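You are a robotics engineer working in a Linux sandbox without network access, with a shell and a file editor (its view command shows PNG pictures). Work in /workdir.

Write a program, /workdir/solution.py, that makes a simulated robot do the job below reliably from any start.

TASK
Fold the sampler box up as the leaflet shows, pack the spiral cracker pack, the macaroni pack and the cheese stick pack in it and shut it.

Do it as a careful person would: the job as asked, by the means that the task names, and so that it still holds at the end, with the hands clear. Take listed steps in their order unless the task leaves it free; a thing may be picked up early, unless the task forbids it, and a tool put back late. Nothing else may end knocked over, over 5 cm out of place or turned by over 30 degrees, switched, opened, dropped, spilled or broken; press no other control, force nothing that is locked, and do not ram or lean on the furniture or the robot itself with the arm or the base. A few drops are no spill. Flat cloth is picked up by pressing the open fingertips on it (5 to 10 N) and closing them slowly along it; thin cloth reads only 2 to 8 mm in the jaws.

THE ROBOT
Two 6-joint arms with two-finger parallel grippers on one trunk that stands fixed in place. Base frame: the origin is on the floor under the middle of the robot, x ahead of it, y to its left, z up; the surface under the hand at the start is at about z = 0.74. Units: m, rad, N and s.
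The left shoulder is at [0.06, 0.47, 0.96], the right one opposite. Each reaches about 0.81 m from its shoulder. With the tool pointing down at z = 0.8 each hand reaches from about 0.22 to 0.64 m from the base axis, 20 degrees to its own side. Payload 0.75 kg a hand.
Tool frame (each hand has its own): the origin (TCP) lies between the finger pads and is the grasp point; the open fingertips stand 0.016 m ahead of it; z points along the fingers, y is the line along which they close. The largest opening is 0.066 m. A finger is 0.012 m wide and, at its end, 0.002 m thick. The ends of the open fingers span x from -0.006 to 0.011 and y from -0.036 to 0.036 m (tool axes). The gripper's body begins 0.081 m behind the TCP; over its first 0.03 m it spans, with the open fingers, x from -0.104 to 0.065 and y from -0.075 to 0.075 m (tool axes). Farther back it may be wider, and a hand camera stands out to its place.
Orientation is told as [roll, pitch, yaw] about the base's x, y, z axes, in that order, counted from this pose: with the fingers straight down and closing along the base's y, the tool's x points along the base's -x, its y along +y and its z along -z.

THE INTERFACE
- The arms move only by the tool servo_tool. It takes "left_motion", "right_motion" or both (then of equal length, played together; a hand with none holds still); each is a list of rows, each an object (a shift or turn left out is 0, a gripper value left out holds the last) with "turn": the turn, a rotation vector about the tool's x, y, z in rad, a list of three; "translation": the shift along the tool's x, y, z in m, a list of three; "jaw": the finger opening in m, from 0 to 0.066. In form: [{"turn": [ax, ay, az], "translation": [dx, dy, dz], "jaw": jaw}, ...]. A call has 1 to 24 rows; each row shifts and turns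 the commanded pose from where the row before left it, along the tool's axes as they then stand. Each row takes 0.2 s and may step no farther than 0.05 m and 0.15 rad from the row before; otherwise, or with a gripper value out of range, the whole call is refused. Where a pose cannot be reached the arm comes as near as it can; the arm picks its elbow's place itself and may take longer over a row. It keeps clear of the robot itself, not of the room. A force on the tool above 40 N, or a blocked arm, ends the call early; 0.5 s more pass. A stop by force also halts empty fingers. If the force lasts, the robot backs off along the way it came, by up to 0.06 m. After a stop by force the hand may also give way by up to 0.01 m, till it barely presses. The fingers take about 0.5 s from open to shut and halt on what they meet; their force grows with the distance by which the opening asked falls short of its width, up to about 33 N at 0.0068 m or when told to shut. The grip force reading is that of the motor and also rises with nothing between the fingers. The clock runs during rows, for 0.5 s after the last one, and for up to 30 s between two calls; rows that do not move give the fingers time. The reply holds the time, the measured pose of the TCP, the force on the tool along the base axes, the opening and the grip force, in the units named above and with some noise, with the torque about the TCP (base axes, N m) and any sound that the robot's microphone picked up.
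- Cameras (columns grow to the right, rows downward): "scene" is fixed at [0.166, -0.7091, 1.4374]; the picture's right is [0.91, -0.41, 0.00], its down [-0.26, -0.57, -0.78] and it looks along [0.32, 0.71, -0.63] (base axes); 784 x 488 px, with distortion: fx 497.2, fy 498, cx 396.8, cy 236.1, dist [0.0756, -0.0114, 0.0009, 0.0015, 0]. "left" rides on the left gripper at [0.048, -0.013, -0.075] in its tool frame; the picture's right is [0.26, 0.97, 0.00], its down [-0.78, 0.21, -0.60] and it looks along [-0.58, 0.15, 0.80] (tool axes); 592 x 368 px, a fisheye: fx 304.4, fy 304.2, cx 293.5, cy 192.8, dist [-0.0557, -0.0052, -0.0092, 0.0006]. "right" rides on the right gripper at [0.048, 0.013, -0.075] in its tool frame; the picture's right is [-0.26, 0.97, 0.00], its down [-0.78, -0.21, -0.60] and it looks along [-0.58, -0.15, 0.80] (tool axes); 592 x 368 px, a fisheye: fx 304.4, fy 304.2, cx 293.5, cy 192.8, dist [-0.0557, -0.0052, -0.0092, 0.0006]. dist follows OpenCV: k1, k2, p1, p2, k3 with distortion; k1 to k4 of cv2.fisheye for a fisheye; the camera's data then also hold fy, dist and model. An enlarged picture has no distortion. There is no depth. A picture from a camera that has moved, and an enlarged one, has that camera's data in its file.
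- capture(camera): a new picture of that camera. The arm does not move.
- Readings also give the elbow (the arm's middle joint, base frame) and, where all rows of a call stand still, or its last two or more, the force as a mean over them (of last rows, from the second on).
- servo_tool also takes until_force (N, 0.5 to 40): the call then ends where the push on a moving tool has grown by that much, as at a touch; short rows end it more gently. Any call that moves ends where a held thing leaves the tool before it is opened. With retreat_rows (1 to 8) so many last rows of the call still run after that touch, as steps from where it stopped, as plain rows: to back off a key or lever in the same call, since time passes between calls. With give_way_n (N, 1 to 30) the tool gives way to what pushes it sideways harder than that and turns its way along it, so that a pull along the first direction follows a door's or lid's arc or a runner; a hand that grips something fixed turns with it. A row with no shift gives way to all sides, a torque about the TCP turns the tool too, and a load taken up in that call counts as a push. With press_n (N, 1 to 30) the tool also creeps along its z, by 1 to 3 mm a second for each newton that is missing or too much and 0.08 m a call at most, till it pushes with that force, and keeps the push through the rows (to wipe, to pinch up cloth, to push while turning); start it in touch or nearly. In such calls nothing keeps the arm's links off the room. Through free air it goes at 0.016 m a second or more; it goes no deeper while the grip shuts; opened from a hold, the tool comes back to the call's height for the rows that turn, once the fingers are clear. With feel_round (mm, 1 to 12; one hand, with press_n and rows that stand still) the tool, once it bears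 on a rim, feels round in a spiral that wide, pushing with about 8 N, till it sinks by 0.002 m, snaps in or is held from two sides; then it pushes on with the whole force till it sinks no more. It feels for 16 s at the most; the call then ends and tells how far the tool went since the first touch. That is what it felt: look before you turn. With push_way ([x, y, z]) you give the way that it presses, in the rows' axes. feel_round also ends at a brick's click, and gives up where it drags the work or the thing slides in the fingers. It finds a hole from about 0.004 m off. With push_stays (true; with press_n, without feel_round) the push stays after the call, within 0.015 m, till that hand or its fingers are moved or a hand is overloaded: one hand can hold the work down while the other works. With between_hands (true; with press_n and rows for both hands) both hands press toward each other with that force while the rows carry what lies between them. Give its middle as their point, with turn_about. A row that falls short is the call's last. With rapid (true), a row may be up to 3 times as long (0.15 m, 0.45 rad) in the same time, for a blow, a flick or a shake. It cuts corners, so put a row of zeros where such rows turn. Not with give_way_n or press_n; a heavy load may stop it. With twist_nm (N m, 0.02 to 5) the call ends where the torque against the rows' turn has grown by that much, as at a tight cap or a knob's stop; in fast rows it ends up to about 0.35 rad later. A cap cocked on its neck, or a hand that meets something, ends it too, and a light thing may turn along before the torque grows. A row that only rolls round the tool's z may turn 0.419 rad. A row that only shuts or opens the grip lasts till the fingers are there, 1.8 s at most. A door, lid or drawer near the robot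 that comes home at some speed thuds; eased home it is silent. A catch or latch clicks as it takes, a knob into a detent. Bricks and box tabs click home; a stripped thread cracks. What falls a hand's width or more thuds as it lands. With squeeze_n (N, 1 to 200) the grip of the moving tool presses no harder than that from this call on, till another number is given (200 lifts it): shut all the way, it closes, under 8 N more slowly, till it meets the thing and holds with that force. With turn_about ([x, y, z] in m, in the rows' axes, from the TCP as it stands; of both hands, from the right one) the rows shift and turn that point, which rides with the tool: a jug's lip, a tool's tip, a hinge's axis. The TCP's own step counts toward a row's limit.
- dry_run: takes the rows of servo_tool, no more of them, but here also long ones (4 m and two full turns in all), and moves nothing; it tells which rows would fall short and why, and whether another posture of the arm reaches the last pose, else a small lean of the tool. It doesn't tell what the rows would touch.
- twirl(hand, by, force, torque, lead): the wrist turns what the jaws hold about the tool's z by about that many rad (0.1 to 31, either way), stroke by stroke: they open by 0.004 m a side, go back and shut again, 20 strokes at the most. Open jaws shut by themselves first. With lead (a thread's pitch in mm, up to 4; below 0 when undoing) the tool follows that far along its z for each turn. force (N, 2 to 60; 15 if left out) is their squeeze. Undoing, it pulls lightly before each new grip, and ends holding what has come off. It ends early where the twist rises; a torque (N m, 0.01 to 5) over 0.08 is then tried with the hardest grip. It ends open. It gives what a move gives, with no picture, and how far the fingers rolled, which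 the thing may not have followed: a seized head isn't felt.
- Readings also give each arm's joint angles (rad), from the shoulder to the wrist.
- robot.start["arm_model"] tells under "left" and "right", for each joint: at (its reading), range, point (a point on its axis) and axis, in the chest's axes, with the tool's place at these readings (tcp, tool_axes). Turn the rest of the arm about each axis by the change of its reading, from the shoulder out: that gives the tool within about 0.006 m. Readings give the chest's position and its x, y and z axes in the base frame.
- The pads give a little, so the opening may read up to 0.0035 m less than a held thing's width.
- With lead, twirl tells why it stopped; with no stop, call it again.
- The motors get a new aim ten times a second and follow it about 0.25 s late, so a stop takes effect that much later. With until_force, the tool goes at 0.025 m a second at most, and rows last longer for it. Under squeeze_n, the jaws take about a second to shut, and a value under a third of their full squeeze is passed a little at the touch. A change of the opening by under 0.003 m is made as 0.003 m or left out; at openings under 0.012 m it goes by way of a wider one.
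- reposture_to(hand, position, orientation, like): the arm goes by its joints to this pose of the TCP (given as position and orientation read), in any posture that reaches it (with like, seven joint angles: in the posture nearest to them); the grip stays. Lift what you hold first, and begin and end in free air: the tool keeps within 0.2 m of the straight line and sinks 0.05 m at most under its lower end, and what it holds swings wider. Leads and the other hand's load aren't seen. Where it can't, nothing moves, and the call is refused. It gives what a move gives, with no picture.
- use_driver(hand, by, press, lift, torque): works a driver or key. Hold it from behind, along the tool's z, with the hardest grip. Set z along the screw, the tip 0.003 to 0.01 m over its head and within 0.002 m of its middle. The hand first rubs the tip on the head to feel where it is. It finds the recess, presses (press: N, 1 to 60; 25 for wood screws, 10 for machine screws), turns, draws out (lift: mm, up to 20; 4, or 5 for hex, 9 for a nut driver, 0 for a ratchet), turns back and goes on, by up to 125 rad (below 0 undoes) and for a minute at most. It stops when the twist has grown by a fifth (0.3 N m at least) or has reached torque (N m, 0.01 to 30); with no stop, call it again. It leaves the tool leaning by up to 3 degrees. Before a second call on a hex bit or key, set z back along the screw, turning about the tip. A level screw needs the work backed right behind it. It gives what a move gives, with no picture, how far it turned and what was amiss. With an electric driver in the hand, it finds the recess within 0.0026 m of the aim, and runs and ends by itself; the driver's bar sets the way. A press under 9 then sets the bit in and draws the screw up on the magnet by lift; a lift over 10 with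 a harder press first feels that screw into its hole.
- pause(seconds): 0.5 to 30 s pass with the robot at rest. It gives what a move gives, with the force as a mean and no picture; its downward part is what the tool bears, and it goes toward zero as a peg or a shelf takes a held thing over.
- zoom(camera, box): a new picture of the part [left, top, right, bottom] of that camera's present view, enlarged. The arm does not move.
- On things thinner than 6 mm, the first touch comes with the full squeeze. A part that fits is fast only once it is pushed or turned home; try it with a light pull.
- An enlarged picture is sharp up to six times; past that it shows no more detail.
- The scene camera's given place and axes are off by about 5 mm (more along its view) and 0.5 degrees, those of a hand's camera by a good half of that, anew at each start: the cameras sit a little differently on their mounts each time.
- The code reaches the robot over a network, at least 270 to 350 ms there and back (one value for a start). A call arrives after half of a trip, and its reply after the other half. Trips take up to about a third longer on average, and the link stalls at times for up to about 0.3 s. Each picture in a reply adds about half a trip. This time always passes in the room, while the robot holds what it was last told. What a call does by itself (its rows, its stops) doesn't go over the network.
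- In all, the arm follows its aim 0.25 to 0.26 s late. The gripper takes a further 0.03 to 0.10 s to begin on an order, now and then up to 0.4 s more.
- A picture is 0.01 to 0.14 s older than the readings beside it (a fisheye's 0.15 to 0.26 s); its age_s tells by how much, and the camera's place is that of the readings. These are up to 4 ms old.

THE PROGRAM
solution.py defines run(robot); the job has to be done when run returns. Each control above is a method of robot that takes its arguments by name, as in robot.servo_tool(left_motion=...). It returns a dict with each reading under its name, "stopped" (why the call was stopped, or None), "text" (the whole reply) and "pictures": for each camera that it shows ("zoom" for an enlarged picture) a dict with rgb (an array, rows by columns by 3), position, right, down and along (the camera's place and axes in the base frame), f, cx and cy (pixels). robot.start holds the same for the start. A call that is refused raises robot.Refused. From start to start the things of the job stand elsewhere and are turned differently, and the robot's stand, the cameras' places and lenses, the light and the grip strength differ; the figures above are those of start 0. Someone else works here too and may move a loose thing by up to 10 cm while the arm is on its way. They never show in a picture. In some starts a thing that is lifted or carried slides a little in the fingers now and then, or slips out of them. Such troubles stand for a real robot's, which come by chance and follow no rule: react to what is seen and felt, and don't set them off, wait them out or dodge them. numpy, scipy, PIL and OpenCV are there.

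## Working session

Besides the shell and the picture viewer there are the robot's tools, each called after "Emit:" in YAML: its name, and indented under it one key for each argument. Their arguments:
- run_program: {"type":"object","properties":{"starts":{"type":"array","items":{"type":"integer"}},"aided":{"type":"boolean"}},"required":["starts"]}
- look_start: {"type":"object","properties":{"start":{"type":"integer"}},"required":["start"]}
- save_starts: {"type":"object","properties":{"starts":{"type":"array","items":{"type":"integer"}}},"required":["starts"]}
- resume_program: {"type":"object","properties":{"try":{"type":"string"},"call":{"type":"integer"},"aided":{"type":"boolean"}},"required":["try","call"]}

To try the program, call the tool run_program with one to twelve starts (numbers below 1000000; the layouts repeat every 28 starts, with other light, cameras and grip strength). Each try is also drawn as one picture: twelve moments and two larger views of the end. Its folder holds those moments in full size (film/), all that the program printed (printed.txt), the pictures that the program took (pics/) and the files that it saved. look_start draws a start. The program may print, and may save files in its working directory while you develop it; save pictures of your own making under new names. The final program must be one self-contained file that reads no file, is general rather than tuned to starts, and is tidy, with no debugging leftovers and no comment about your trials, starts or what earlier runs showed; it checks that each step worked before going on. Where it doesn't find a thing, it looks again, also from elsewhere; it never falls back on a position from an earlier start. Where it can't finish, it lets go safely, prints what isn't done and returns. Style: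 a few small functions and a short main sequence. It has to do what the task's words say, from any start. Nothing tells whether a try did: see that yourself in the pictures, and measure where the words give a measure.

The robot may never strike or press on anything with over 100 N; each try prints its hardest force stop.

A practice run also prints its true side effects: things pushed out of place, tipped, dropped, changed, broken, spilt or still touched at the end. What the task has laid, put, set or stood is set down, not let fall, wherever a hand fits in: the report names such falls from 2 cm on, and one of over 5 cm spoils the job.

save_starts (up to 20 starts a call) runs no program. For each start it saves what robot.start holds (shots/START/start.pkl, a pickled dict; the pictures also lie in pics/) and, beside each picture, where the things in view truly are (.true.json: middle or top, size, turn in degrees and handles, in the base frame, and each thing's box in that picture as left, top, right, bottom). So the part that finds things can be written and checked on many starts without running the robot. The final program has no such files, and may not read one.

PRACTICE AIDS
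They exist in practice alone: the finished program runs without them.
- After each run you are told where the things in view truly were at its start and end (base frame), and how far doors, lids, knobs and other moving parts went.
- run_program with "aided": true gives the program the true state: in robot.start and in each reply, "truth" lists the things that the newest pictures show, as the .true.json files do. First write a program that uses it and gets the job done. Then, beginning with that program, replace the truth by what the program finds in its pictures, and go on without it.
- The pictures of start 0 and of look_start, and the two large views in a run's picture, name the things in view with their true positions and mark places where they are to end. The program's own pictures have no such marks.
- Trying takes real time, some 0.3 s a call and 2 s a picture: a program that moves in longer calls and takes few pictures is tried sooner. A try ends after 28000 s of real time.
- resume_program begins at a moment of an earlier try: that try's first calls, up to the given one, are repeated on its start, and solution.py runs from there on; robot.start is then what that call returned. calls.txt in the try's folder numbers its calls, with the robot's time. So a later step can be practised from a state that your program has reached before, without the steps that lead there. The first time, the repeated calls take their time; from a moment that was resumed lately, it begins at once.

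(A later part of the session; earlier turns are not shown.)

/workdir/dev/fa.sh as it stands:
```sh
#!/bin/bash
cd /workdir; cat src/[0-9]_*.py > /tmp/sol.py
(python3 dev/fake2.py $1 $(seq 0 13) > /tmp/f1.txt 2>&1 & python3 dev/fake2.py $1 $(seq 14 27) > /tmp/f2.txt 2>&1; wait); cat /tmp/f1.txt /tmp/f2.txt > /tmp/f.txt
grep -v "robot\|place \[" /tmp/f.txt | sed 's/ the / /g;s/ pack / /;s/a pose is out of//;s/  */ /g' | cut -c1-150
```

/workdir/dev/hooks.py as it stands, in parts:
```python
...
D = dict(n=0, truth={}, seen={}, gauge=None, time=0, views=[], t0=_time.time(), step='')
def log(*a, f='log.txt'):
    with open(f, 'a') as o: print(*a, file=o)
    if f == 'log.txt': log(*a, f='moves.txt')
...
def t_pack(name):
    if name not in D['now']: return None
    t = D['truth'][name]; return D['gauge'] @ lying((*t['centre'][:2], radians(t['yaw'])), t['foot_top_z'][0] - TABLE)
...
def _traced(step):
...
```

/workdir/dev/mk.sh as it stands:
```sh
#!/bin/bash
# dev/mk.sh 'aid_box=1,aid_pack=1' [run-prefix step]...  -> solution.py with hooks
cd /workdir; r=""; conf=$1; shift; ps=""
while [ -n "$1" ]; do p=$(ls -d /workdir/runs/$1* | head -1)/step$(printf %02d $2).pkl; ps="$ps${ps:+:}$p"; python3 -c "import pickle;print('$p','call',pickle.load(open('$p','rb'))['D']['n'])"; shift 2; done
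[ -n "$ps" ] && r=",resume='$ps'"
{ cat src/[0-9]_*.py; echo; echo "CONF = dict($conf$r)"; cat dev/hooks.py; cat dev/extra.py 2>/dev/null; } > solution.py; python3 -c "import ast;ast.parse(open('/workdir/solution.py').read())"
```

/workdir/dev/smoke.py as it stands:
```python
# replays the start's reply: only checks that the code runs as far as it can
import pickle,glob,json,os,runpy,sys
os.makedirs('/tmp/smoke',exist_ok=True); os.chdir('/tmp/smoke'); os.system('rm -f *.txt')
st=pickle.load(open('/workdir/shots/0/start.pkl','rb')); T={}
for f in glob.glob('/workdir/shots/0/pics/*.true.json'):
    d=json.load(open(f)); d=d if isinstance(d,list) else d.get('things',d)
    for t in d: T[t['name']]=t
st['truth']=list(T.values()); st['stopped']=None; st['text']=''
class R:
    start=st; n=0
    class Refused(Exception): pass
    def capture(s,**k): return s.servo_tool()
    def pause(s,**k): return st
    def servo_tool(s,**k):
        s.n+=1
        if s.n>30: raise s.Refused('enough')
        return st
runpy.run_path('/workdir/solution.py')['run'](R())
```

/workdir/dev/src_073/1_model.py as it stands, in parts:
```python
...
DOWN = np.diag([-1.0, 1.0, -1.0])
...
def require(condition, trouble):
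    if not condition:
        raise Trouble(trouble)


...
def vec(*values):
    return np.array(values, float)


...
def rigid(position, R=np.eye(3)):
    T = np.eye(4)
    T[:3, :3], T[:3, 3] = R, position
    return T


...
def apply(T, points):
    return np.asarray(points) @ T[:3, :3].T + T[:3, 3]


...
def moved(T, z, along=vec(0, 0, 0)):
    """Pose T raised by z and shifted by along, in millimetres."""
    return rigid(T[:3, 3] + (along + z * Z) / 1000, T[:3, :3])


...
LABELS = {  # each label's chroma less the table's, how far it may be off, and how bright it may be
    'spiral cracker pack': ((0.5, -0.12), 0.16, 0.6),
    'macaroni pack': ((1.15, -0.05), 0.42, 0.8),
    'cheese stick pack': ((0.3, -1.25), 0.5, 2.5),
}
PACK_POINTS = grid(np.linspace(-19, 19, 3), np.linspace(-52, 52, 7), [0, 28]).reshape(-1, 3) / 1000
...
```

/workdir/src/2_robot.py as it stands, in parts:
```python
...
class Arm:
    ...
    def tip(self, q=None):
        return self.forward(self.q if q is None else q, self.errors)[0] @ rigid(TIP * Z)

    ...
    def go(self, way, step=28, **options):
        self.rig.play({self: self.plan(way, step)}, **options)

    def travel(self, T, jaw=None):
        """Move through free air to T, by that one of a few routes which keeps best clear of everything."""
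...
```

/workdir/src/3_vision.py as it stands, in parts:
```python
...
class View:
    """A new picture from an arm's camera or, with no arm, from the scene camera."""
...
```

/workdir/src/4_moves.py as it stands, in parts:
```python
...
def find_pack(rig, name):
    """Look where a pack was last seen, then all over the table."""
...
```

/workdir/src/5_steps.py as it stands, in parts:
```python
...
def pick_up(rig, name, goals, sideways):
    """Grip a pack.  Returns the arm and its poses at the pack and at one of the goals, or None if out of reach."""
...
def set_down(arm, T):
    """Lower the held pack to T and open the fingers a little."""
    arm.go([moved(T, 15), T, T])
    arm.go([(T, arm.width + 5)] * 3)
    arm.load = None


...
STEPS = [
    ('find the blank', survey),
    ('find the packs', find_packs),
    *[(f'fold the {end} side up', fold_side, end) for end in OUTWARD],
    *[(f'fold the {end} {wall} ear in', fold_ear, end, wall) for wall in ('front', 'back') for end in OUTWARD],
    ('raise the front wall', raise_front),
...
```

```bash
cd /workdir && (dev/fa.sh cal | grep -v "lplat=0.007\|lroom=0.012\|llim=0.0[56]" | grep -v "^START" | head -20); cat > dev/extra_slip.py <<'E'
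def _rel(arm, name, tag):
    T = t_pack(name)
    if T is None: log('  rel', D['n'], name[:6], tag, 'unseen', f'w{arm.width:.0f}'); return
    t = D['truth'][name]; c = apply(inv(arm.tip()), apply(D['gauge'], vec(*t['centre']))) * 1000
    log('  rel', D['n'], name[:6], tag, np.round(c), 'tilt', t.get('tilt'), 'z', t['centre'][2], f'w{arm.width:.0f}')
def tour(rig, name):
    find_pack(rig, name); here = rig.packs[name]
    held = pick_up(rig, name, [here], (0, 8, -8, 16, -16, 24, -24)); require(held, 'no grip')
    arm, source, goal = held; pack = rig.packs.pop(name); arm.load = apply(inv(source) @ pack, PACK_POINTS)
    try:
        _rel(arm, name, 'shut'); arm.go([moved(source, 75)]); _rel(arm, name, 'up')
        for k in range(2):
            arm.travel(rigid(vec(0.4, 0.15 * arm.side, 0.84), DOWN)); rig.pause(2); arm.travel(moved(source, 75)); _rel(arm, name, 'back')
        if arm.width > 25: set_down(arm, moved(source, 1))
    finally: rig.packs[name], arm.load = pack, None
    arm.go([(moved(source, 3), 60), moved(source, 85)]); View(rig, arm); _rel(arm, name, 'end')
STEPS[2:] = [(f'tour {name}', _traced(tour), name) for name in LABELS]
E
cp dev/extra_slip.py dev/extra.py; dev/mk.sh 'aid_box=0,aid_pack=0'; rm dev/extra.py; python3 dev/smoke.py | tail -1
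```

```text
 put macaroni in | carry:1267<set_aside<put_in lroom=-0.008
 put macaroni in | travel:384<carry<set_aside lroom=-0.002
 put spiral cracker in | lift:1003<look<find_pack llim=0.07
 put spiral cracker in | carry:1267<set_aside<put_in lroom=0.003
 put spiral cracker in | lift:1003<look<find_pack llim=0.07
 put spiral cracker in | lift:1003<look<find_pack llim=0.07
 put spiral cracker in | carry:1267<set_aside<put_in lroom=0.01
 put spiral cracker in | lift:1003<look<find_pack llim=0.07
 find blank | travel:384 rlim=0.064
 put spiral cracker in | lift:1003<look<find_pack llim=0.07
 fold far side up | ease_back:1198<fold_side lhands=0.008
 fold near back ear in | travel:384<look<inspect rlim=0.075
 fold far wing in | press:1026<hold<fold_wing llim=0.077
 fold near wing in | lift:1003<park<drag llim=0.034
 put spiral cracker in | set_down:1257<carry<put_in llim=0.073
 put spiral cracker in | set_down:1258<carry<put_in llim=0.073
 fold far side up | drag:1076<bring_box<make_room rlim=0.052
 find blank | travel:384 rlim=0.05
 find blank | travel:384 rlim=0.06
 fold far side up | ease_back:1198<fold_side lhands=0.008
stopped enough
```

Emit:
run_program:
  starts: [100,101,102,103,104,105,106,107,108,109,110,111]
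  aided: true

```text
start 100: the program ran to its end; ended at 299 s after 131 calls; force stops 0; side effects: none; picture: runs/076_start100/film.png
truly, at the start (base frame, m): sampler box middle [0.346, -0.025, 0.741], turned 180.0 degrees; spiral cracker pack middle [0.519, 0.247, 0.754], turned 56.0 degrees; sampler box inside top [0.346, -0.027, 0.743], turned 180.0 degrees; macaroni pack middle [0.366, 0.296, 0.754], turned 24.0 degrees; cheese stick pack middle [0.546, -0.395, 0.754], turned -146.0 degrees; sampler box inner wall middle [0.348, 0.14, 0.741], turned to -0.0 degrees (shut 90.0, open 0.0); sampler box wall top middle [0.347, 0.111, 0.741], turned to -0.0 degrees (shut 90.0, open 0.0); sampler box right back ear middle [0.233, -0.131, 0.741], turned to 0.0 degrees (shut 90.0, open 0.0); sampler box front wall middle [0.347, 0.082, 0.741], turned to -0.0 degrees (shut 90.0, open 0.0); sampler box right side middle [0.234, -0.024, 0.741], turned to 0.0 degrees (shut 90.0, open 0.0); sampler box back wall middle [0.345, -0.132, 0.741], turned to -0.0 degrees (shut 90.0, open 0.0); sampler box left front ear middle [0.459, 0.082, 0.741], turned to -0.0 degrees (shut 90.0, open 0.0); sampler box right front ear middle [0.235, 0.083, 0.741], turned to -0.0 degrees (shut 90.0, open 0.0); sampler box right lid wing middle [0.243, -0.237, 0.741], turned to 0.0 degrees (shut 90.0, open 0.0); sampler box lid middle [0.345, -0.234, 0.741], turned to 0.0 degrees (shut 90.0, open 0.0); sampler box leaflet middle [0.588, -0.098, 0.89], turned -92.0 degrees
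truly, at the end (base frame, m): sampler box middle [0.346, -0.025, 0.741], turned 180.0 degrees; spiral cracker pack middle [0.523, 0.247, 0.754], turned 57.0 degrees; sampler box inside top [0.346, -0.027, 0.743], turned 180.0 degrees; macaroni pack middle [0.367, 0.291, 0.754], turned 23.0 degrees; cheese stick pack middle [0.545, -0.397, 0.754], turned -146.0 degrees; sampler box lid flap middle [0.344, -0.332, 0.741], turned to 0.0 degrees (shut 90.0, open 0.0); sampler box right lid wing middle [0.243, -0.237, 0.741], turned to 0.0 degrees (shut 90.0, open 0.0); sampler box lid middle [0.345, -0.234, 0.741], turned to 0.0 degrees (shut 90.0, open 0.0); sampler box left lid wing middle [0.446, -0.238, 0.741], turned to 0.0 degrees (shut 90.0, open 0.0); sampler box inner wall middle [0.348, 0.14, 0.741], turned to -0.0 degrees (shut 90.0, open 0.0); sampler box back wall middle [0.345, -0.132, 0.741], turned to -0.0 degrees (shut 90.0, open 0.0); sampler box right back ear middle [0.233, -0.131, 0.741], turned to 0.0 degrees (shut 90.0, open 0.0); sampler box wall top middle [0.347, 0.111, 0.741], turned to -0.0 degrees (shut 90.0, open 0.0); sampler box left back ear middle [0.457, -0.133, 0.741], turned to 0.0 degrees (shut 90.0, open 0.0); sampler box right front ear middle [0.235, 0.083, 0.741], turned to -0.0 degrees (shut 90.0, open 0.0); sampler box front wall middle [0.347, 0.082, 0.741], turned to -0.0 degrees (shut 90.0, open 0.0)
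truly, parts that move: sampler box inner wall turns from 90 (shut) to 0 (open) degrees: -0 at the start, -0 to -0 on the way, -0 at the end; sampler box wall top turns from 90 (shut) to 0 (open) degrees: -0 at the start, -0 to -0 on the way, -0 at the end; sampler box right back ear turns from 90 (shut) to 0 (open) degrees: 0 at the start, 0 to 0 on the way, 0 at the end; sampler box front wall turns from 90 (shut) to 0 (open) degrees: -0 at the start, -0 to -0 on the way, -0 at the end; sampler box right side turns from 90 (shut) to 0 (open) degrees: 0 at the start, 0 to 0 on the way, 0 at the end; sampler box back wall turns from 90 (shut) to 0 (open) degrees: -0 at the start, -0 to -0 on the way, -0 at the end; sampler box left front ear turns from 90 (shut) to 0 (open) degrees: -0 at the start, -0 to -0 on the way, -0 at the end; sampler box right front ear turns from 90 (shut) to 0 (open) degrees: -0 at the start, -0 to -0 on the way, -0 at the end
done

start 101: the program ran to its end; ended at 261 s after 121 calls; force stops 0; side effects: none; picture: runs/076_start101/film.png
truly, at the start (base frame, m): sampler box middle [0.46, 0.099, 0.741], turned 167.0 degrees; spiral cracker pack middle [0.603, 0.347, 0.754], turned 152.0 degrees; sampler box inside top [0.46, 0.097, 0.743], turned 167.0 degrees; macaroni pack middle [0.375, 0.441, 0.754], turned 17.0 degrees; cheese stick pack middle [0.397, -0.297, 0.754], turned 68.0 degrees; sampler box right lid wing middle [0.314, -0.086, 0.741], turned to 0.0 degrees (shut 90.0, open 0.0); sampler box lid middle [0.414, -0.105, 0.741], turned to -0.0 degrees (shut 90.0, open 0.0); sampler box right back ear middle [0.328, 0.019, 0.741], turned to 0.0 degrees (shut 90.0, open 0.0); sampler box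 back wall middle [0.437, -0.006, 0.741], turned to -0.0 degrees (shut 90.0, open 0.0); sampler box right front ear middle [0.375, 0.228, 0.741], turned to -0.0 degrees (shut 90.0, open 0.0); sampler box lid flap middle [0.393, -0.2, 0.741], turned to 0.0 degrees (shut 90.0, open 0.0); sampler box right side middle [0.351, 0.124, 0.741], turned to 0.0 degrees (shut 90.0, open 0.0); sampler box left lid wing middle [0.513, -0.131, 0.741], turned to 0.0 degrees (shut 90.0, open 0.0); sampler box front wall middle [0.484, 0.203, 0.741], turned to -0.0 degrees (shut 90.0, open 0.0); sampler box wall top middle [0.491, 0.232, 0.741], turned to -0.0 degrees (shut 90.0, open 0.0); sampler box inner wall middle [0.497, 0.259, 0.741], turned to -0.0 degrees (shut 90.0, open 0.0)
truly, at the end (base frame, m): sampler box middle [0.46, 0.099, 0.741], turned 167.0 degrees; spiral cracker pack middle [0.604, 0.345, 0.754], turned 151.0 degrees; sampler box inside top [0.46, 0.097, 0.743], turned 167.0 degrees; macaroni pack middle [0.375, 0.44, 0.754], turned 17.0 degrees; cheese stick pack middle [0.4, -0.296, 0.754], turned 68.0 degrees; sampler box right front ear middle [0.375, 0.228, 0.741], turned to -0.0 degrees (shut 90.0, open 0.0); sampler box lid flap middle [0.393, -0.2, 0.741], turned to 0.0 degrees (shut 90.0, open 0.0); sampler box inner wall middle [0.497, 0.259, 0.741], turned to -0.0 degrees (shut 90.0, open 0.0); sampler box wall top middle [0.491, 0.232, 0.741], turned to -0.0 degrees (shut 90.0, open 0.0); sampler box front wall middle [0.484, 0.203, 0.741], turned to -0.0 degrees (shut 90.0, open 0.0); sampler box right side middle [0.351, 0.124, 0.741], turned to 0.0 degrees (shut 90.0, open 0.0); sampler box right lid wing middle [0.314, -0.086, 0.741], turned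 to 0.0 degrees (shut 90.0, open 0.0); sampler box lid middle [0.414, -0.105, 0.741], turned to -0.0 degrees (shut 90.0, open 0.0)
truly, parts that move: sampler box right lid wing turns from 90 (shut) to 0 (open) degrees: 0 at the start, 0 to 0 on the way, 0 at the end; sampler box lid turns from 90 (shut) to 0 (open) degrees: -0 at the start, -0 to -0 on the way, -0 at the end; sampler box right back ear turns from 90 (shut) to 0 (open) degrees: 0 at the start, 0 to 0 on the way, 0 at the end; sampler box back wall turns from 90 (shut) to 0 (open) degrees: -0 at the start, -0 to -0 on the way, -0 at the end; sampler box right front ear turns from 90 (shut) to 0 (open) degrees: -0 at the start, -0 to -0 on the way, -0 at the end; sampler box lid flap turns from 90 (shut) to 0 (open) degrees: 0 at the start, 0 to 0 on the way, 0 at the end; sampler box right side turns from 90 (shut) to 0 (open) degrees: 0 at the start, 0 to 0 on the way, 0 at the end; sampler box left lid wing turns from 90 (shut) to 0 (open) degrees: 0 at the start, 0 to 0 on the way, 0 at the end
done

start 102: the program ran to its end; ended at 287 s after 126 calls; force stops 0; side effects: none; picture: runs/076_start102/film.png
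truly, at the start (base frame, m): sampler box middle [0.472, 0.084, 0.741], turned 156.0 degrees; spiral cracker pack middle [0.58, 0.353, 0.754], turned 163.0 degrees; sampler box inside top [0.472, 0.082, 0.743], turned 156.0 degrees; macaroni pack middle [0.474, 0.429, 0.754], turned 101.0 degrees; cheese stick pack middle [0.56, -0.4, 0.754], turned 91.0 degrees; sampler box right front ear middle [0.413, 0.227, 0.741], turned to -0.0 degrees (shut 90.0, open 0.0); sampler box right side middle [0.37, 0.129, 0.741], turned to 0.0 degrees (shut 90.0, open 0.0); sampler box front wall middle [0.515, 0.182, 0.741], turned to -0.0 degrees (shut 90.0, open 0.0); sampler box right lid wing middle [0.294, -0.07, 0.741], turned to 0.0 degrees (shut 90.0, open 0.0); sampler box wall top middle [0.527, 0.208, 0.741], turned to -0.0 degrees (shut 90.0, open 0.0); sampler box lid middle [0.388, -0.108, 0.741], turned to 0.0 degrees (shut 90.0, open 0.0); sampler box right back ear middle [0.327, 0.031, 0.741], turned to 0.0 degrees (shut 90.0, open 0.0); sampler box back wall middle [0.429, -0.015, 0.741], turned to -0.0 degrees (shut 90.0, open 0.0); sampler box inner wall middle [0.538, 0.234, 0.741], turned to -0.0 degrees (shut 90.0, open 0.0); sampler box lid flap middle [0.349, -0.197, 0.741], turned to 0.0 degrees (shut 90.0, open 0.0); sampler box left lid wing middle [0.48, -0.152, 0.741], turned to 0.0 degrees (shut 90.0, open 0.0)
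truly, at the end (base frame, m): sampler box middle [0.472, 0.084, 0.741], turned 156.0 degrees; spiral cracker pack middle [0.579, 0.354, 0.754], turned 163.0 degrees; sampler box inside top [0.472, 0.082, 0.743], turned 156.0 degrees; macaroni pack middle [0.475, 0.428, 0.754], turned 100.0 degrees; cheese stick pack middle [0.561, -0.4, 0.754], turned 91.0 degrees; sampler box right front ear middle [0.413, 0.227, 0.741], turned to -0.0 degrees (shut 90.0, open 0.0); sampler box lid flap middle [0.349, -0.197, 0.741], turned to 0.0 degrees (shut 90.0, open 0.0); sampler box right side middle [0.37, 0.129, 0.741], turned to 0.0 degrees (shut 90.0, open 0.0); sampler box inner wall middle [0.538, 0.234, 0.741], turned to -0.0 degrees (shut 90.0, open 0.0); sampler box wall top middle [0.527, 0.208, 0.741], turned to -0.0 degrees (shut 90.0, open 0.0); sampler box front wall middle [0.515, 0.182, 0.741], turned to -0.0 degrees (shut 90.0, open 0.0); sampler box left lid wing middle [0.48, -0.152, 0.741], turned to 0.0 degrees (shut 90.0, open 0.0); sampler box lid middle [0.388, -0.108, 0.741], turned to 0.0 degrees (shut 90.0, open 0.0); sampler box right lid wing middle [0.294, -0.07, 0.741], turned to 0.0 degrees (shut 90.0, open 0.0)
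truly, parts that move: sampler box right front ear turns from 90 (shut) to 0 (open) degrees: -0 at the start, -0 to -0 on the way, -0 at the end; sampler box right side turns from 90 (shut) to 0 (open) degrees: 0 at the start, 0 to 0 on the way, 0 at the end; sampler box front wall turns from 90 (shut) to 0 (open) degrees: -0 at the start, -0 to -0 on the way, -0 at the end; sampler box right lid wing turns from 90 (shut) to 0 (open) degrees: 0 at the start, 0 to 0 on the way, 0 at the end; sampler box wall top turns from 90 (shut) to 0 (open) degrees: -0 at the start, -0 to -0 on the way, -0 at the end; sampler box lid turns from 90 (shut) to 0 (open) degrees: 0 at the start, 0 to 0 on the way, 0 at the end; sampler box right back ear turns from 90 (shut) to 0 (open) degrees: 0 at the start, 0 to 0 on the way, 0 at the end; sampler box back wall turns from 90 (shut) to 0 (open) degrees: -0 at the start, -0 to -0 on the way, -0 at the end
done

start 103: the program ran to its end; ended at 303 s after 131 calls; force stops 0; side effects: none; picture: runs/076_start103/film.png
truly, at the start (base frame, m): sampler box middle [0.447, 0.062, 0.741], turned 170.0 degrees; spiral cracker pack middle [0.648, 0.252, 0.754], turned 125.0 degrees; sampler box inside top [0.446, 0.06, 0.743], turned 170.0 degrees; macaroni pack middle [0.477, 0.415, 0.754], turned 103.0 degrees; cheese stick pack middle [0.435, -0.39, 0.754], turned 75.0 degrees; sampler box right lid wing middle [0.309, -0.129, 0.741], turned to 0.0 degrees (shut 90.0, open 0.0); sampler box right back ear middle [0.317, -0.023, 0.741], turned to 0.0 degrees (shut 90.0, open 0.0); sampler box inner wall middle [0.476, 0.224, 0.741], turned to -0.0 degrees (shut 90.0, open 0.0); sampler box wall top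 middle [0.471, 0.196, 0.741], turned to -0.0 degrees (shut 90.0, open 0.0); sampler box back wall middle [0.427, -0.043, 0.741], turned to -0.0 degrees (shut 90.0, open 0.0); sampler box lid middle [0.409, -0.144, 0.741], turned to 0.0 degrees (shut 90.0, open 0.0); sampler box front wall middle [0.466, 0.168, 0.741], turned to -0.0 degrees (shut 90.0, open 0.0); sampler box right front ear middle [0.356, 0.188, 0.741], turned to -0.0 degrees (shut 90.0, open 0.0); sampler box right side middle [0.336, 0.082, 0.741], turned to 0.0 degrees (shut 90.0, open 0.0); sampler box lid flap middle [0.392, -0.24, 0.741], turned to 0.0 degrees (shut 90.0, open 0.0); sampler box left lid wing middle [0.509, -0.165, 0.741], turned to 0.0 degrees (shut 90.0, open 0.0)
truly, at the end (base frame, m): sampler box middle [0.447, 0.062, 0.741], turned 170.0 degrees; spiral cracker pack middle [0.648, 0.249, 0.754], turned 124.0 degrees; sampler box inside top [0.446, 0.06, 0.743], turned 170.0 degrees; macaroni pack middle [0.481, 0.414, 0.754], turned 104.0 degrees; cheese stick pack middle [0.434, -0.39, 0.754], turned 75.0 degrees; sampler box lid flap middle [0.392, -0.24, 0.741], turned to 0.0 degrees (shut 90.0, open 0.0); sampler box right front ear middle [0.356, 0.188, 0.741], turned to -0.0 degrees (shut 90.0, open 0.0); sampler box inner wall middle [0.476, 0.224, 0.741], turned to -0.0 degrees (shut 90.0, open 0.0); sampler box wall top middle [0.471, 0.196, 0.741], turned to -0.0 degrees (shut 90.0, open 0.0); sampler box right lid wing middle [0.309, -0.129, 0.741], turned to 0.0 degrees (shut 90.0, open 0.0); sampler box front wall middle [0.466, 0.168, 0.741], turned to -0.0 degrees (shut 90.0, open 0.0); sampler box lid middle [0.409, -0.144, 0.741], turned to 0.0 degrees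 (shut 90.0, open 0.0); sampler box left lid wing middle [0.509, -0.165, 0.741], turned to 0.0 degrees (shut 90.0, open 0.0); sampler box right side middle [0.336, 0.082, 0.741], turned to 0.0 degrees (shut 90.0, open 0.0)
truly, parts that move: sampler box right lid wing turns from 90 (shut) to 0 (open) degrees: 0 at the start, 0 to 0 on the way, 0 at the end; sampler box right back ear turns from 90 (shut) to 0 (open) degrees: 0 at the start, 0 to 0 on the way, 0 at the end; sampler box inner wall turns from 90 (shut) to 0 (open) degrees: -0 at the start, -0 to -0 on the way, -0 at the end; sampler box wall top turns from 90 (shut) to 0 (open) degrees: -0 at the start, -0 to -0 on the way, -0 at the end; sampler box back wall turns from 90 (shut) to 0 (open) degrees: -0 at the start, -0 to -0 on the way, -0 at the end; sampler box lid turns from 90 (shut) to 0 (open) degrees: 0 at the start, 0 to 0 on the way, 0 at the end; sampler box front wall turns from 90 (shut) to 0 (open) degrees: -0 at the start, -0 to -0 on the way, -0 at the end; sampler box right front ear turns from 90 (shut) to 0 (open) degrees: -0 at the start, -0 to -0 on the way, -0 at the end
done

start 104: the program ran to its end; ended at 305 s after 131 calls; force stops 0; side effects: none; picture: runs/076_start104/film.png
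truly, at the start (base frame, m): sampler box middle [0.488, 0.056, 0.741], turned 162.0 degrees; spiral cracker pack middle [0.636, 0.332, 0.754], turned -15.0 degrees; sampler box inside top [0.488, 0.054, 0.743], turned 162.0 degrees; macaroni pack middle [0.457, 0.359, 0.754], turned -73.0 degrees; cheese stick pack middle [0.549, -0.431, 0.754], turned 154.0 degrees; sampler box right lid wing middle [0.327, -0.116, 0.741], turned to 0.0 degrees (shut 90.0, open 0.0); sampler box lid middle [0.425, -0.143, 0.741], turned to -0.0 degrees (shut 90.0, open 0.0); sampler box right back ear middle [0.349, -0.012, 0.741], turned to 0.0 degrees (shut 90.0, open 0.0); sampler box back wall middle [0.456, -0.046, 0.741], turned to -0.0 degrees (shut 90.0, open 0.0); sampler box lid flap middle [0.395, -0.236, 0.741], turned to 0.0 degrees (shut 90.0, open 0.0); sampler box left lid wing middle [0.52, -0.177, 0.741], turned to 0.0 degrees (shut 90.0, open 0.0); sampler box right side middle [0.381, 0.09, 0.741], turned to -0.0 degrees (shut 90.0, open 0.0); sampler box right front ear middle [0.414, 0.193, 0.741], turned to -0.0 degrees (shut 90.0, open 0.0); sampler box left back ear middle [0.562, -0.08, 0.741], turned to 0.0 degrees (shut 90.0, open 0.0); sampler box front wall middle [0.521, 0.158, 0.741], turned to -0.0 degrees (shut 90.0, open 0.0); sampler box left side middle [0.595, 0.022, 0.741], turned to -0.0 degrees (shut 90.0, open 0.0)
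truly, at the end (base frame, m): sampler box middle [0.488, 0.056, 0.741], turned 162.0 degrees; spiral cracker pack middle [0.633, 0.332, 0.754], turned -15.0 degrees; sampler box inside top [0.488, 0.054, 0.743], turned 162.0 degrees; macaroni pack middle [0.47, 0.424, 0.754], turned -75.0 degrees; cheese stick pack middle [0.548, -0.431, 0.754], turned 155.0 degrees; sampler box lid flap middle [0.395, -0.236, 0.741], turned to 0.0 degrees (shut 90.0, open 0.0); sampler box right front ear middle [0.414, 0.193, 0.741], turned to -0.0 degrees (shut 90.0, open 0.0); sampler box lid middle [0.425, -0.143, 0.741], turned to -0.0 degrees (shut 90.0, open 0.0); sampler box inner wall middle [0.538, 0.213, 0.741], turned to -0.0 degrees (shut 90.0, open 0.0); sampler box right lid wing middle [0.327, -0.116, 0.741], turned to 0.0 degrees (shut 90.0, open 0.0); sampler box wall top middle [0.53, 0.186, 0.741], turned to -0.0 degrees (shut 90.0, open 0.0); sampler box left lid wing middle [0.52, -0.177, 0.741], turned to 0.0 degrees (shut 90.0, open 0.0); sampler box right side middle [0.381, 0.09, 0.741], turned to -0.0 degrees (shut 90.0, open 0.0); sampler box front wall middle [0.521, 0.158, 0.741], turned to -0.0 degrees (shut 90.0, open 0.0)
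truly, parts that move: sampler box right lid wing turns from 90 (shut) to 0 (open) degrees: 0 at the start, 0 to 0 on the way, 0 at the end; sampler box lid turns from 90 (shut) to 0 (open) degrees: -0 at the start, -0 to -0 on the way, -0 at the end; sampler box right back ear turns from 90 (shut) to 0 (open) degrees: 0 at the start, 0 to 0 on the way, 0 at the end; sampler box back wall turns from 90 (shut) to 0 (open) degrees: -0 at the start, -0 to -0 on the way, -0 at the end; sampler box lid flap turns from 90 (shut) to 0 (open) degrees: 0 at the start, 0 to 0 on the way, 0 at the end; sampler box left lid wing turns from 90 (shut) to 0 (open) degrees: 0 at the start, 0 to 0 on the way, 0 at the end; sampler box right side turns from 90 (shut) to 0 (open) degrees: -0 at the start, -0 to -0 on the way, -0 at the end; sampler box right front ear turns from 90 (shut) to 0 (open) degrees: -0 at the start, -0 to -0 on the way, -0 at the end
done

start 105: the program ran to its end; ended at 388 s after 157 calls; force stops 0; side effects: none; picture: runs/076_start105/film.png
truly, at the start (base frame, m): sampler box middle [0.389, -0.079, 0.741], turned 171.0 degrees; spiral cracker pack middle [0.451, 0.159, 0.754], turned 73.0 degrees; sampler box inside top [0.389, -0.081, 0.743], turned 171.0 degrees; macaroni pack middle [0.332, 0.266, 0.754], turned -89.0 degrees; cheese stick pack middle [0.469, -0.445, 0.754], turned -67.0 degrees; sampler box inner wall middle [0.416, 0.083, 0.741], turned to -0.0 degrees (shut 90.0, open 0.0); sampler box wall top middle [0.412, 0.055, 0.741], turned to -0.0 degrees (shut 90.0, open 0.0); sampler box back wall middle [0.372, -0.185, 0.741], turned to -0.0 degrees (shut 90.0, open 0.0); sampler box front wall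 middle [0.407, 0.027, 0.741], turned to -0.0 degrees (shut 90.0, open 0.0); sampler box lid middle [0.355, -0.285, 0.741], turned to 0.0 degrees (shut 90.0, open 0.0); sampler box right front ear middle [0.297, 0.046, 0.741], turned to -0.0 degrees (shut 90.0, open 0.0); sampler box right back ear middle [0.261, -0.166, 0.741], turned to 0.0 degrees (shut 90.0, open 0.0); sampler box right lid wing middle [0.254, -0.272, 0.741], turned to 0.0 degrees (shut 90.0, open 0.0); sampler box left back ear middle [0.482, -0.203, 0.741], turned to 0.0 degrees (shut 90.0, open 0.0); sampler box left lid wing middle [0.455, -0.305, 0.741], turned to 0.0 degrees (shut 90.0, open 0.0); sampler box left front ear middle [0.518, 0.009, 0.741], turned to -0.0 degrees (shut 90.0, open 0.0)
truly, at the end (base frame, m): sampler box middle [0.389, -0.079, 0.741], turned 171.0 degrees; spiral cracker pack middle [0.451, 0.158, 0.754], turned 72.0 degrees; sampler box inside top [0.389, -0.081, 0.743], turned 171.0 degrees; macaroni pack middle [0.331, 0.268, 0.754], turned -89.0 degrees; cheese stick pack middle [0.518, -0.507, 0.754], turned -76.0 degrees; sampler box lid flap middle [0.339, -0.381, 0.741], turned to 0.0 degrees (shut 90.0, open 0.0); sampler box lid middle [0.355, -0.285, 0.741], turned to 0.0 degrees (shut 90.0, open 0.0); sampler box right lid wing middle [0.254, -0.272, 0.741], turned to 0.0 degrees (shut 90.0, open 0.0); sampler box left lid wing middle [0.455, -0.305, 0.741], turned to 0.0 degrees (shut 90.0, open 0.0); sampler box back wall middle [0.372, -0.185, 0.741], turned to -0.0 degrees (shut 90.0, open 0.0); sampler box right back ear middle [0.261, -0.166, 0.741], turned to 0.0 degrees (shut 90.0, open 0.0); sampler box left back ear middle [0.482, -0.203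, 0.741], turned to 0.0 degrees (shut 90.0, open 0.0)
truly, parts that move: sampler box inner wall turns from 90 (shut) to 0 (open) degrees: -0 at the start, -0 to -0 on the way, -0 at the end; sampler box wall top turns from 90 (shut) to 0 (open) degrees: -0 at the start, -0 to -0 on the way, -0 at the end; sampler box back wall turns from 90 (shut) to 0 (open) degrees: -0 at the start, -0 to -0 on the way, -0 at the end; sampler box front wall turns from 90 (shut) to 0 (open) degrees: -0 at the start, -0 to -0 on the way, -0 at the end; sampler box lid turns from 90 (shut) to 0 (open) degrees: 0 at the start, 0 to 0 on the way, 0 at the end; sampler box right front ear turns from 90 (shut) to 0 (open) degrees: -0 at the start, -0 to -0 on the way, -0 at the end; sampler box right back ear turns from 90 (shut) to 0 (open) degrees: 0 at the start, 0 to 0 on the way, 0 at the end; sampler box right lid wing turns from 90 (shut) to 0 (open) degrees: 0 at the start, 0 to 0 on the way, 0 at the end
done

start 106: the program ran to its end; ended at 318 s after 136 calls; force stops 0; side effects: none; picture: runs/076_start106/film.png
truly, at the start (base frame, m): sampler box middle [0.451, 0.152, 0.741], turned -165.0 degrees; spiral cracker pack middle [0.452, 0.466, 0.754], turned 180.0 degrees; sampler box inside top [0.451, 0.151, 0.743], turned -165.0 degrees; macaroni pack middle [0.588, 0.379, 0.754], turned -94.0 degrees; cheese stick pack middle [0.361, -0.301, 0.754], turned 180.0 degrees; sampler box inner wall middle [0.409, 0.312, 0.741], turned to -0.0 degrees (shut 90.0, open 0.0); sampler box right back ear middle [0.369, 0.021, 0.741], turned to 0.0 degrees (shut 90.0, open 0.0); sampler box wall top middle [0.416, 0.284, 0.741], turned to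 -0.0 degrees (shut 90.0, open 0.0); sampler box right front ear middle [0.315, 0.228, 0.741], turned to -0.0 degrees (shut 90.0, open 0.0); sampler box front wall middle [0.423, 0.256, 0.741], turned to -0.0 degrees (shut 90.0, open 0.0); sampler box right side middle [0.342, 0.124, 0.741], turned to 0.0 degrees (shut 90.0, open 0.0); sampler box right lid wing middle [0.406, -0.079, 0.741], turned to 0.0 degrees (shut 90.0, open 0.0); sampler box back wall middle [0.478, 0.049, 0.741], turned to -0.0 degrees (shut 90.0, open 0.0); sampler box left front ear middle [0.532, 0.285, 0.741], turned to -0.0 degrees (shut 90.0, open 0.0); sampler box lid middle [0.503, -0.05, 0.741], turned to 0.0 degrees (shut 90.0, open 0.0); sampler box left side middle [0.559, 0.181, 0.741], turned to 0.0 degrees (shut 90.0, open 0.0)
truly, at the end (base frame, m): sampler box middle [0.451, 0.152, 0.741], turned -165.0 degrees; spiral cracker pack middle [0.453, 0.464, 0.754], turned 180.0 degrees; sampler box inside top [0.451, 0.151, 0.743], turned -165.0 degrees; macaroni pack middle [0.589, 0.378, 0.754], turned -93.0 degrees; cheese stick pack middle [0.36, -0.302, 0.754], turned -180.0 degrees; sampler box inner wall middle [0.409, 0.312, 0.741], turned to -0.0 degrees (shut 90.0, open 0.0); sampler box wall top middle [0.416, 0.284, 0.741], turned to -0.0 degrees (shut 90.0, open 0.0); sampler box right front ear middle [0.315, 0.228, 0.741], turned to -0.0 degrees (shut 90.0, open 0.0); sampler box front wall middle [0.423, 0.256, 0.741], turned to -0.0 degrees (shut 90.0, open 0.0); sampler box left front ear middle [0.532, 0.285, 0.741], turned to -0.0 degrees (shut 90.0, open 0.0); sampler box right side middle [0.342, 0.124, 0.741], turned to 0.0 degrees (shut 90.0, open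 0.0); sampler box left side middle [0.559, 0.181, 0.741], turned to 0.0 degrees (shut 90.0, open 0.0)
truly, parts that move: sampler box inner wall turns from 90 (shut) to 0 (open) degrees: -0 at the start, -0 to -0 on the way, -0 at the end; sampler box right back ear turns from 90 (shut) to 0 (open) degrees: 0 at the start, 0 to 0 on the way, 0 at the end; sampler box wall top turns from 90 (shut) to 0 (open) degrees: -0 at the start, -0 to -0 on the way, -0 at the end; sampler box right front ear turns from 90 (shut) to 0 (open) degrees: -0 at the start, -0 to -0 on the way, -0 at the end; sampler box front wall turns from 90 (shut) to 0 (open) degrees: -0 at the start, -0 to -0 on the way, -0 at the end; sampler box right side turns from 90 (shut) to 0 (open) degrees: 0 at the start, 0 to 0 on the way, 0 at the end; sampler box right lid wing turns from 90 (shut) to 0 (open) degrees: 0 at the start, 0 to 0 on the way, 0 at the end; sampler box back wall turns from 90 (shut) to 0 (open) degrees: -0 at the start, -0 to -0 on the way, -0 at the end
done

start 107: the program ran to its end; ended at 339 s after 144 calls; force stops 0; side effects: none; picture: runs/076_start107/film.png
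truly, at the start (base frame, m): sampler box middle [0.407, 0.101, 0.741], turned 174.0 degrees; spiral cracker pack middle [0.598, 0.328, 0.754], turned -178.0 degrees; sampler box inside top [0.407, 0.099, 0.743], turned 174.0 degrees; macaroni pack middle [0.379, 0.48, 0.754], turned 169.0 degrees; cheese stick pack middle [0.344, -0.346, 0.754], turned 160.0 degrees; sampler box right back ear middle [0.284, 0.007, 0.741], turned to 0.0 degrees (shut 90.0, open 0.0); sampler box inner wall middle [0.425, 0.265, 0.741], turned to -0.0 degrees (shut 90.0, open 0.0); sampler box right lid wing middle [0.283, -0.099, 0.741], turned to 0.0 degrees (shut 90.0, open 0.0); sampler box back wall middle [0.396, -0.006, 0.741], turned to -0.0 degrees (shut 90.0, open 0.0); sampler box wall top middle [0.422, 0.236, 0.741], turned to -0.0 degrees (shut 90.0, open 0.0); sampler box lid middle [0.385, -0.107, 0.741], turned to 0.0 degrees (shut 90.0, open 0.0); sampler box right side middle [0.296, 0.113, 0.741], turned to 0.0 degrees (shut 90.0, open 0.0); sampler box front wall middle [0.419, 0.208, 0.741], turned to -0.0 degrees (shut 90.0, open 0.0); sampler box left front ear middle [0.53, 0.196, 0.741], turned to -0.0 degrees (shut 90.0, open 0.0); sampler box right front ear middle [0.307, 0.22, 0.741], turned to -0.0 degrees (shut 90.0, open 0.0); sampler box lid flap middle [0.374, -0.204, 0.741], turned to 0.0 degrees (shut 90.0, open 0.0)
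truly, at the end (base frame, m): sampler box middle [0.407, 0.101, 0.741], turned 174.0 degrees; spiral cracker pack middle [0.598, 0.328, 0.754], turned -177.0 degrees; sampler box inside top [0.407, 0.099, 0.743], turned 174.0 degrees; macaroni pack middle [0.38, 0.482, 0.754], turned 168.0 degrees; cheese stick pack middle [0.344, -0.344, 0.754], turned 160.0 degrees; sampler box right front ear middle [0.307, 0.22, 0.741], turned to -0.0 degrees (shut 90.0, open 0.0); sampler box inner wall middle [0.425, 0.265, 0.741], turned to -0.0 degrees (shut 90.0, open 0.0); sampler box wall top middle [0.422, 0.236, 0.741], turned to -0.0 degrees (shut 90.0, open 0.0); sampler box lid flap middle [0.374, -0.204, 0.741], turned to 0.0 degrees (shut 90.0, open 0.0); sampler box front wall middle [0.419, 0.208, 0.741], turned to -0.0 degrees (shut 90.0, open 0.0); sampler box right side middle [0.296, 0.113, 0.741], turned to 0.0 degrees (shut 90.0, open 0.0); sampler box right lid wing middle [0.283, -0.099, 0.741], turned to 0.0 degrees (shut 90.0, open 0.0); sampler box left front ear middle [0.53, 0.196, 0.741], turned to -0.0 degrees (shut 90.0, open 0.0); sampler box lid middle [0.385, -0.107, 0.741], turned to 0.0 degrees (shut 90.0, open 0.0)
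truly, parts that move: sampler box right back ear turns from 90 (shut) to 0 (open) degrees: 0 at the start, 0 to 0 on the way, 0 at the end; sampler box inner wall turns from 90 (shut) to 0 (open) degrees: -0 at the start, -0 to -0 on the way, -0 at the end; sampler box right lid wing turns from 90 (shut) to 0 (open) degrees: 0 at the start, 0 to 0 on the way, 0 at the end; sampler box back wall turns from 90 (shut) to 0 (open) degrees: -0 at the start, -0 to -0 on the way, -0 at the end; sampler box wall top turns from 90 (shut) to 0 (open) degrees: -0 at the start, -0 to -0 on the way, -0 at the end; sampler box lid turns from 90 (shut) to 0 (open) degrees: 0 at the start, 0 to 0 on the way, 0 at the end; sampler box right side turns from 90 (shut) to 0 (open) degrees: 0 at the start, 0 to 0 on the way, 0 at the end; sampler box front wall turns from 90 (shut) to 0 (open) degrees: -0 at the start, -0 to -0 on the way, -0 at the end
done

start 108: the program ran to its end; ended at 297 s after 129 calls; force stops 0; side effects: none; picture: runs/076_start108/film.png
truly, at the start (base frame, m): sampler box middle [0.348, 0.019, 0.741], turned 146.0 degrees; spiral cracker pack middle [0.552, 0.273, 0.754], turned -86.0 degrees; sampler box inside top [0.347, 0.018, 0.743], turned 146.0 degrees; macaroni pack middle [0.387, 0.375, 0.754], turned 78.0 degrees; cheese stick pack middle [0.292, -0.408, 0.754], turned 4.0 degrees; sampler box right front ear middle [0.315, 0.171, 0.741], turned to -0.0 degrees (shut 90.0, open 0.0); sampler box inner wall middle [0.44, 0.156, 0.741], turned to -0.0 degrees (shut 90.0, open 0.0); sampler box wall top middle [0.424, 0.132, 0.741], turned to -0.0 degrees (shut 90.0, open 0.0); sampler box front wall middle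 [0.408, 0.108, 0.741], turned to -0.0 degrees (shut 90.0, open 0.0); sampler box right side middle [0.255, 0.082, 0.741], turned to 0.0 degrees (shut 90.0, open 0.0); sampler box back wall middle [0.289, -0.07, 0.741], turned to -0.0 degrees (shut 90.0, open 0.0); sampler box lid middle [0.232, -0.155, 0.741], turned to 0.0 degrees (shut 90.0, open 0.0); sampler box left front ear middle [0.501, 0.046, 0.741], turned to -0.0 degrees (shut 90.0, open 0.0); sampler box right back ear middle [0.196, -0.007, 0.741], turned to 0.0 degrees (shut 90.0, open 0.0); sampler box left back ear middle [0.382, -0.132, 0.741], turned to 0.0 degrees (shut 90.0, open 0.0); sampler box right lid wing middle [0.145, -0.101, 0.741], turned to 0.0 degrees (shut 90.0, open 0.0)
truly, at the end (base frame, m): sampler box middle [0.348, 0.019, 0.741], turned 146.0 degrees; spiral cracker pack middle [0.551, 0.27, 0.754], turned -86.0 degrees; sampler box inside top [0.347, 0.018, 0.743], turned 146.0 degrees; macaroni pack middle [0.303, 0.377, 0.754], turned 77.0 degrees; cheese stick pack middle [0.294, -0.407, 0.754], turned 4.0 degrees; sampler box left lid wing middle [0.314, -0.214, 0.741], turned to 0.0 degrees (shut 90.0, open 0.0); sampler box lid flap middle [0.178, -0.236, 0.741], turned to 0.0 degrees (shut 90.0, open 0.0); sampler box right front ear middle [0.315, 0.171, 0.741], turned to -0.0 degrees (shut 90.0, open 0.0); sampler box lid middle [0.232, -0.155, 0.741], turned to 0.0 degrees (shut 90.0, open 0.0); sampler box left back ear middle [0.382, -0.132, 0.741], turned to 0.0 degrees (shut 90.0, open 0.0); sampler box inner wall middle [0.44, 0.156, 0.741], turned to -0.0 degrees (shut 90.0, open 0.0); sampler box wall top middle [0.424, 0.132, 0.741], turned to -0.0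 degrees (shut 90.0, open 0.0); sampler box front wall middle [0.408, 0.108, 0.741], turned to -0.0 degrees (shut 90.0, open 0.0); sampler box right side middle [0.255, 0.082, 0.741], turned to 0.0 degrees (shut 90.0, open 0.0); sampler box back wall middle [0.289, -0.07, 0.741], turned to -0.0 degrees (shut 90.0, open 0.0); sampler box right lid wing middle [0.145, -0.101, 0.741], turned to 0.0 degrees (shut 90.0, open 0.0)
truly, parts that move: sampler box right front ear turns from 90 (shut) to 0 (open) degrees: -0 at the start, -0 to -0 on the way, -0 at the end; sampler box inner wall turns from 90 (shut) to 0 (open) degrees: -0 at the start, -0 to -0 on the way, -0 at the end; sampler box wall top turns from 90 (shut) to 0 (open) degrees: -0 at the start, -0 to -0 on the way, -0 at the end; sampler box front wall turns from 90 (shut) to 0 (open) degrees: -0 at the start, -0 to -0 on the way, -0 at the end; sampler box right side turns from 90 (shut) to 0 (open) degrees: 0 at the start, 0 to 0 on the way, 0 at the end; sampler box back wall turns from 90 (shut) to 0 (open) degrees: -0 at the start, -0 to -0 on the way, -0 at the end; sampler box lid turns from 90 (shut) to 0 (open) degrees: 0 at the start, 0 to 0 on the way, 0 at the end; sampler box left front ear turns from 90 (shut) to 0 (open) degrees: -0 at the start, -0 to -0 on the way, -0 at the end
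done

start 109: the program ran to its end; ended at 314 s after 130 calls; force stops 0; side effects: none; picture: runs/076_start109/film.png
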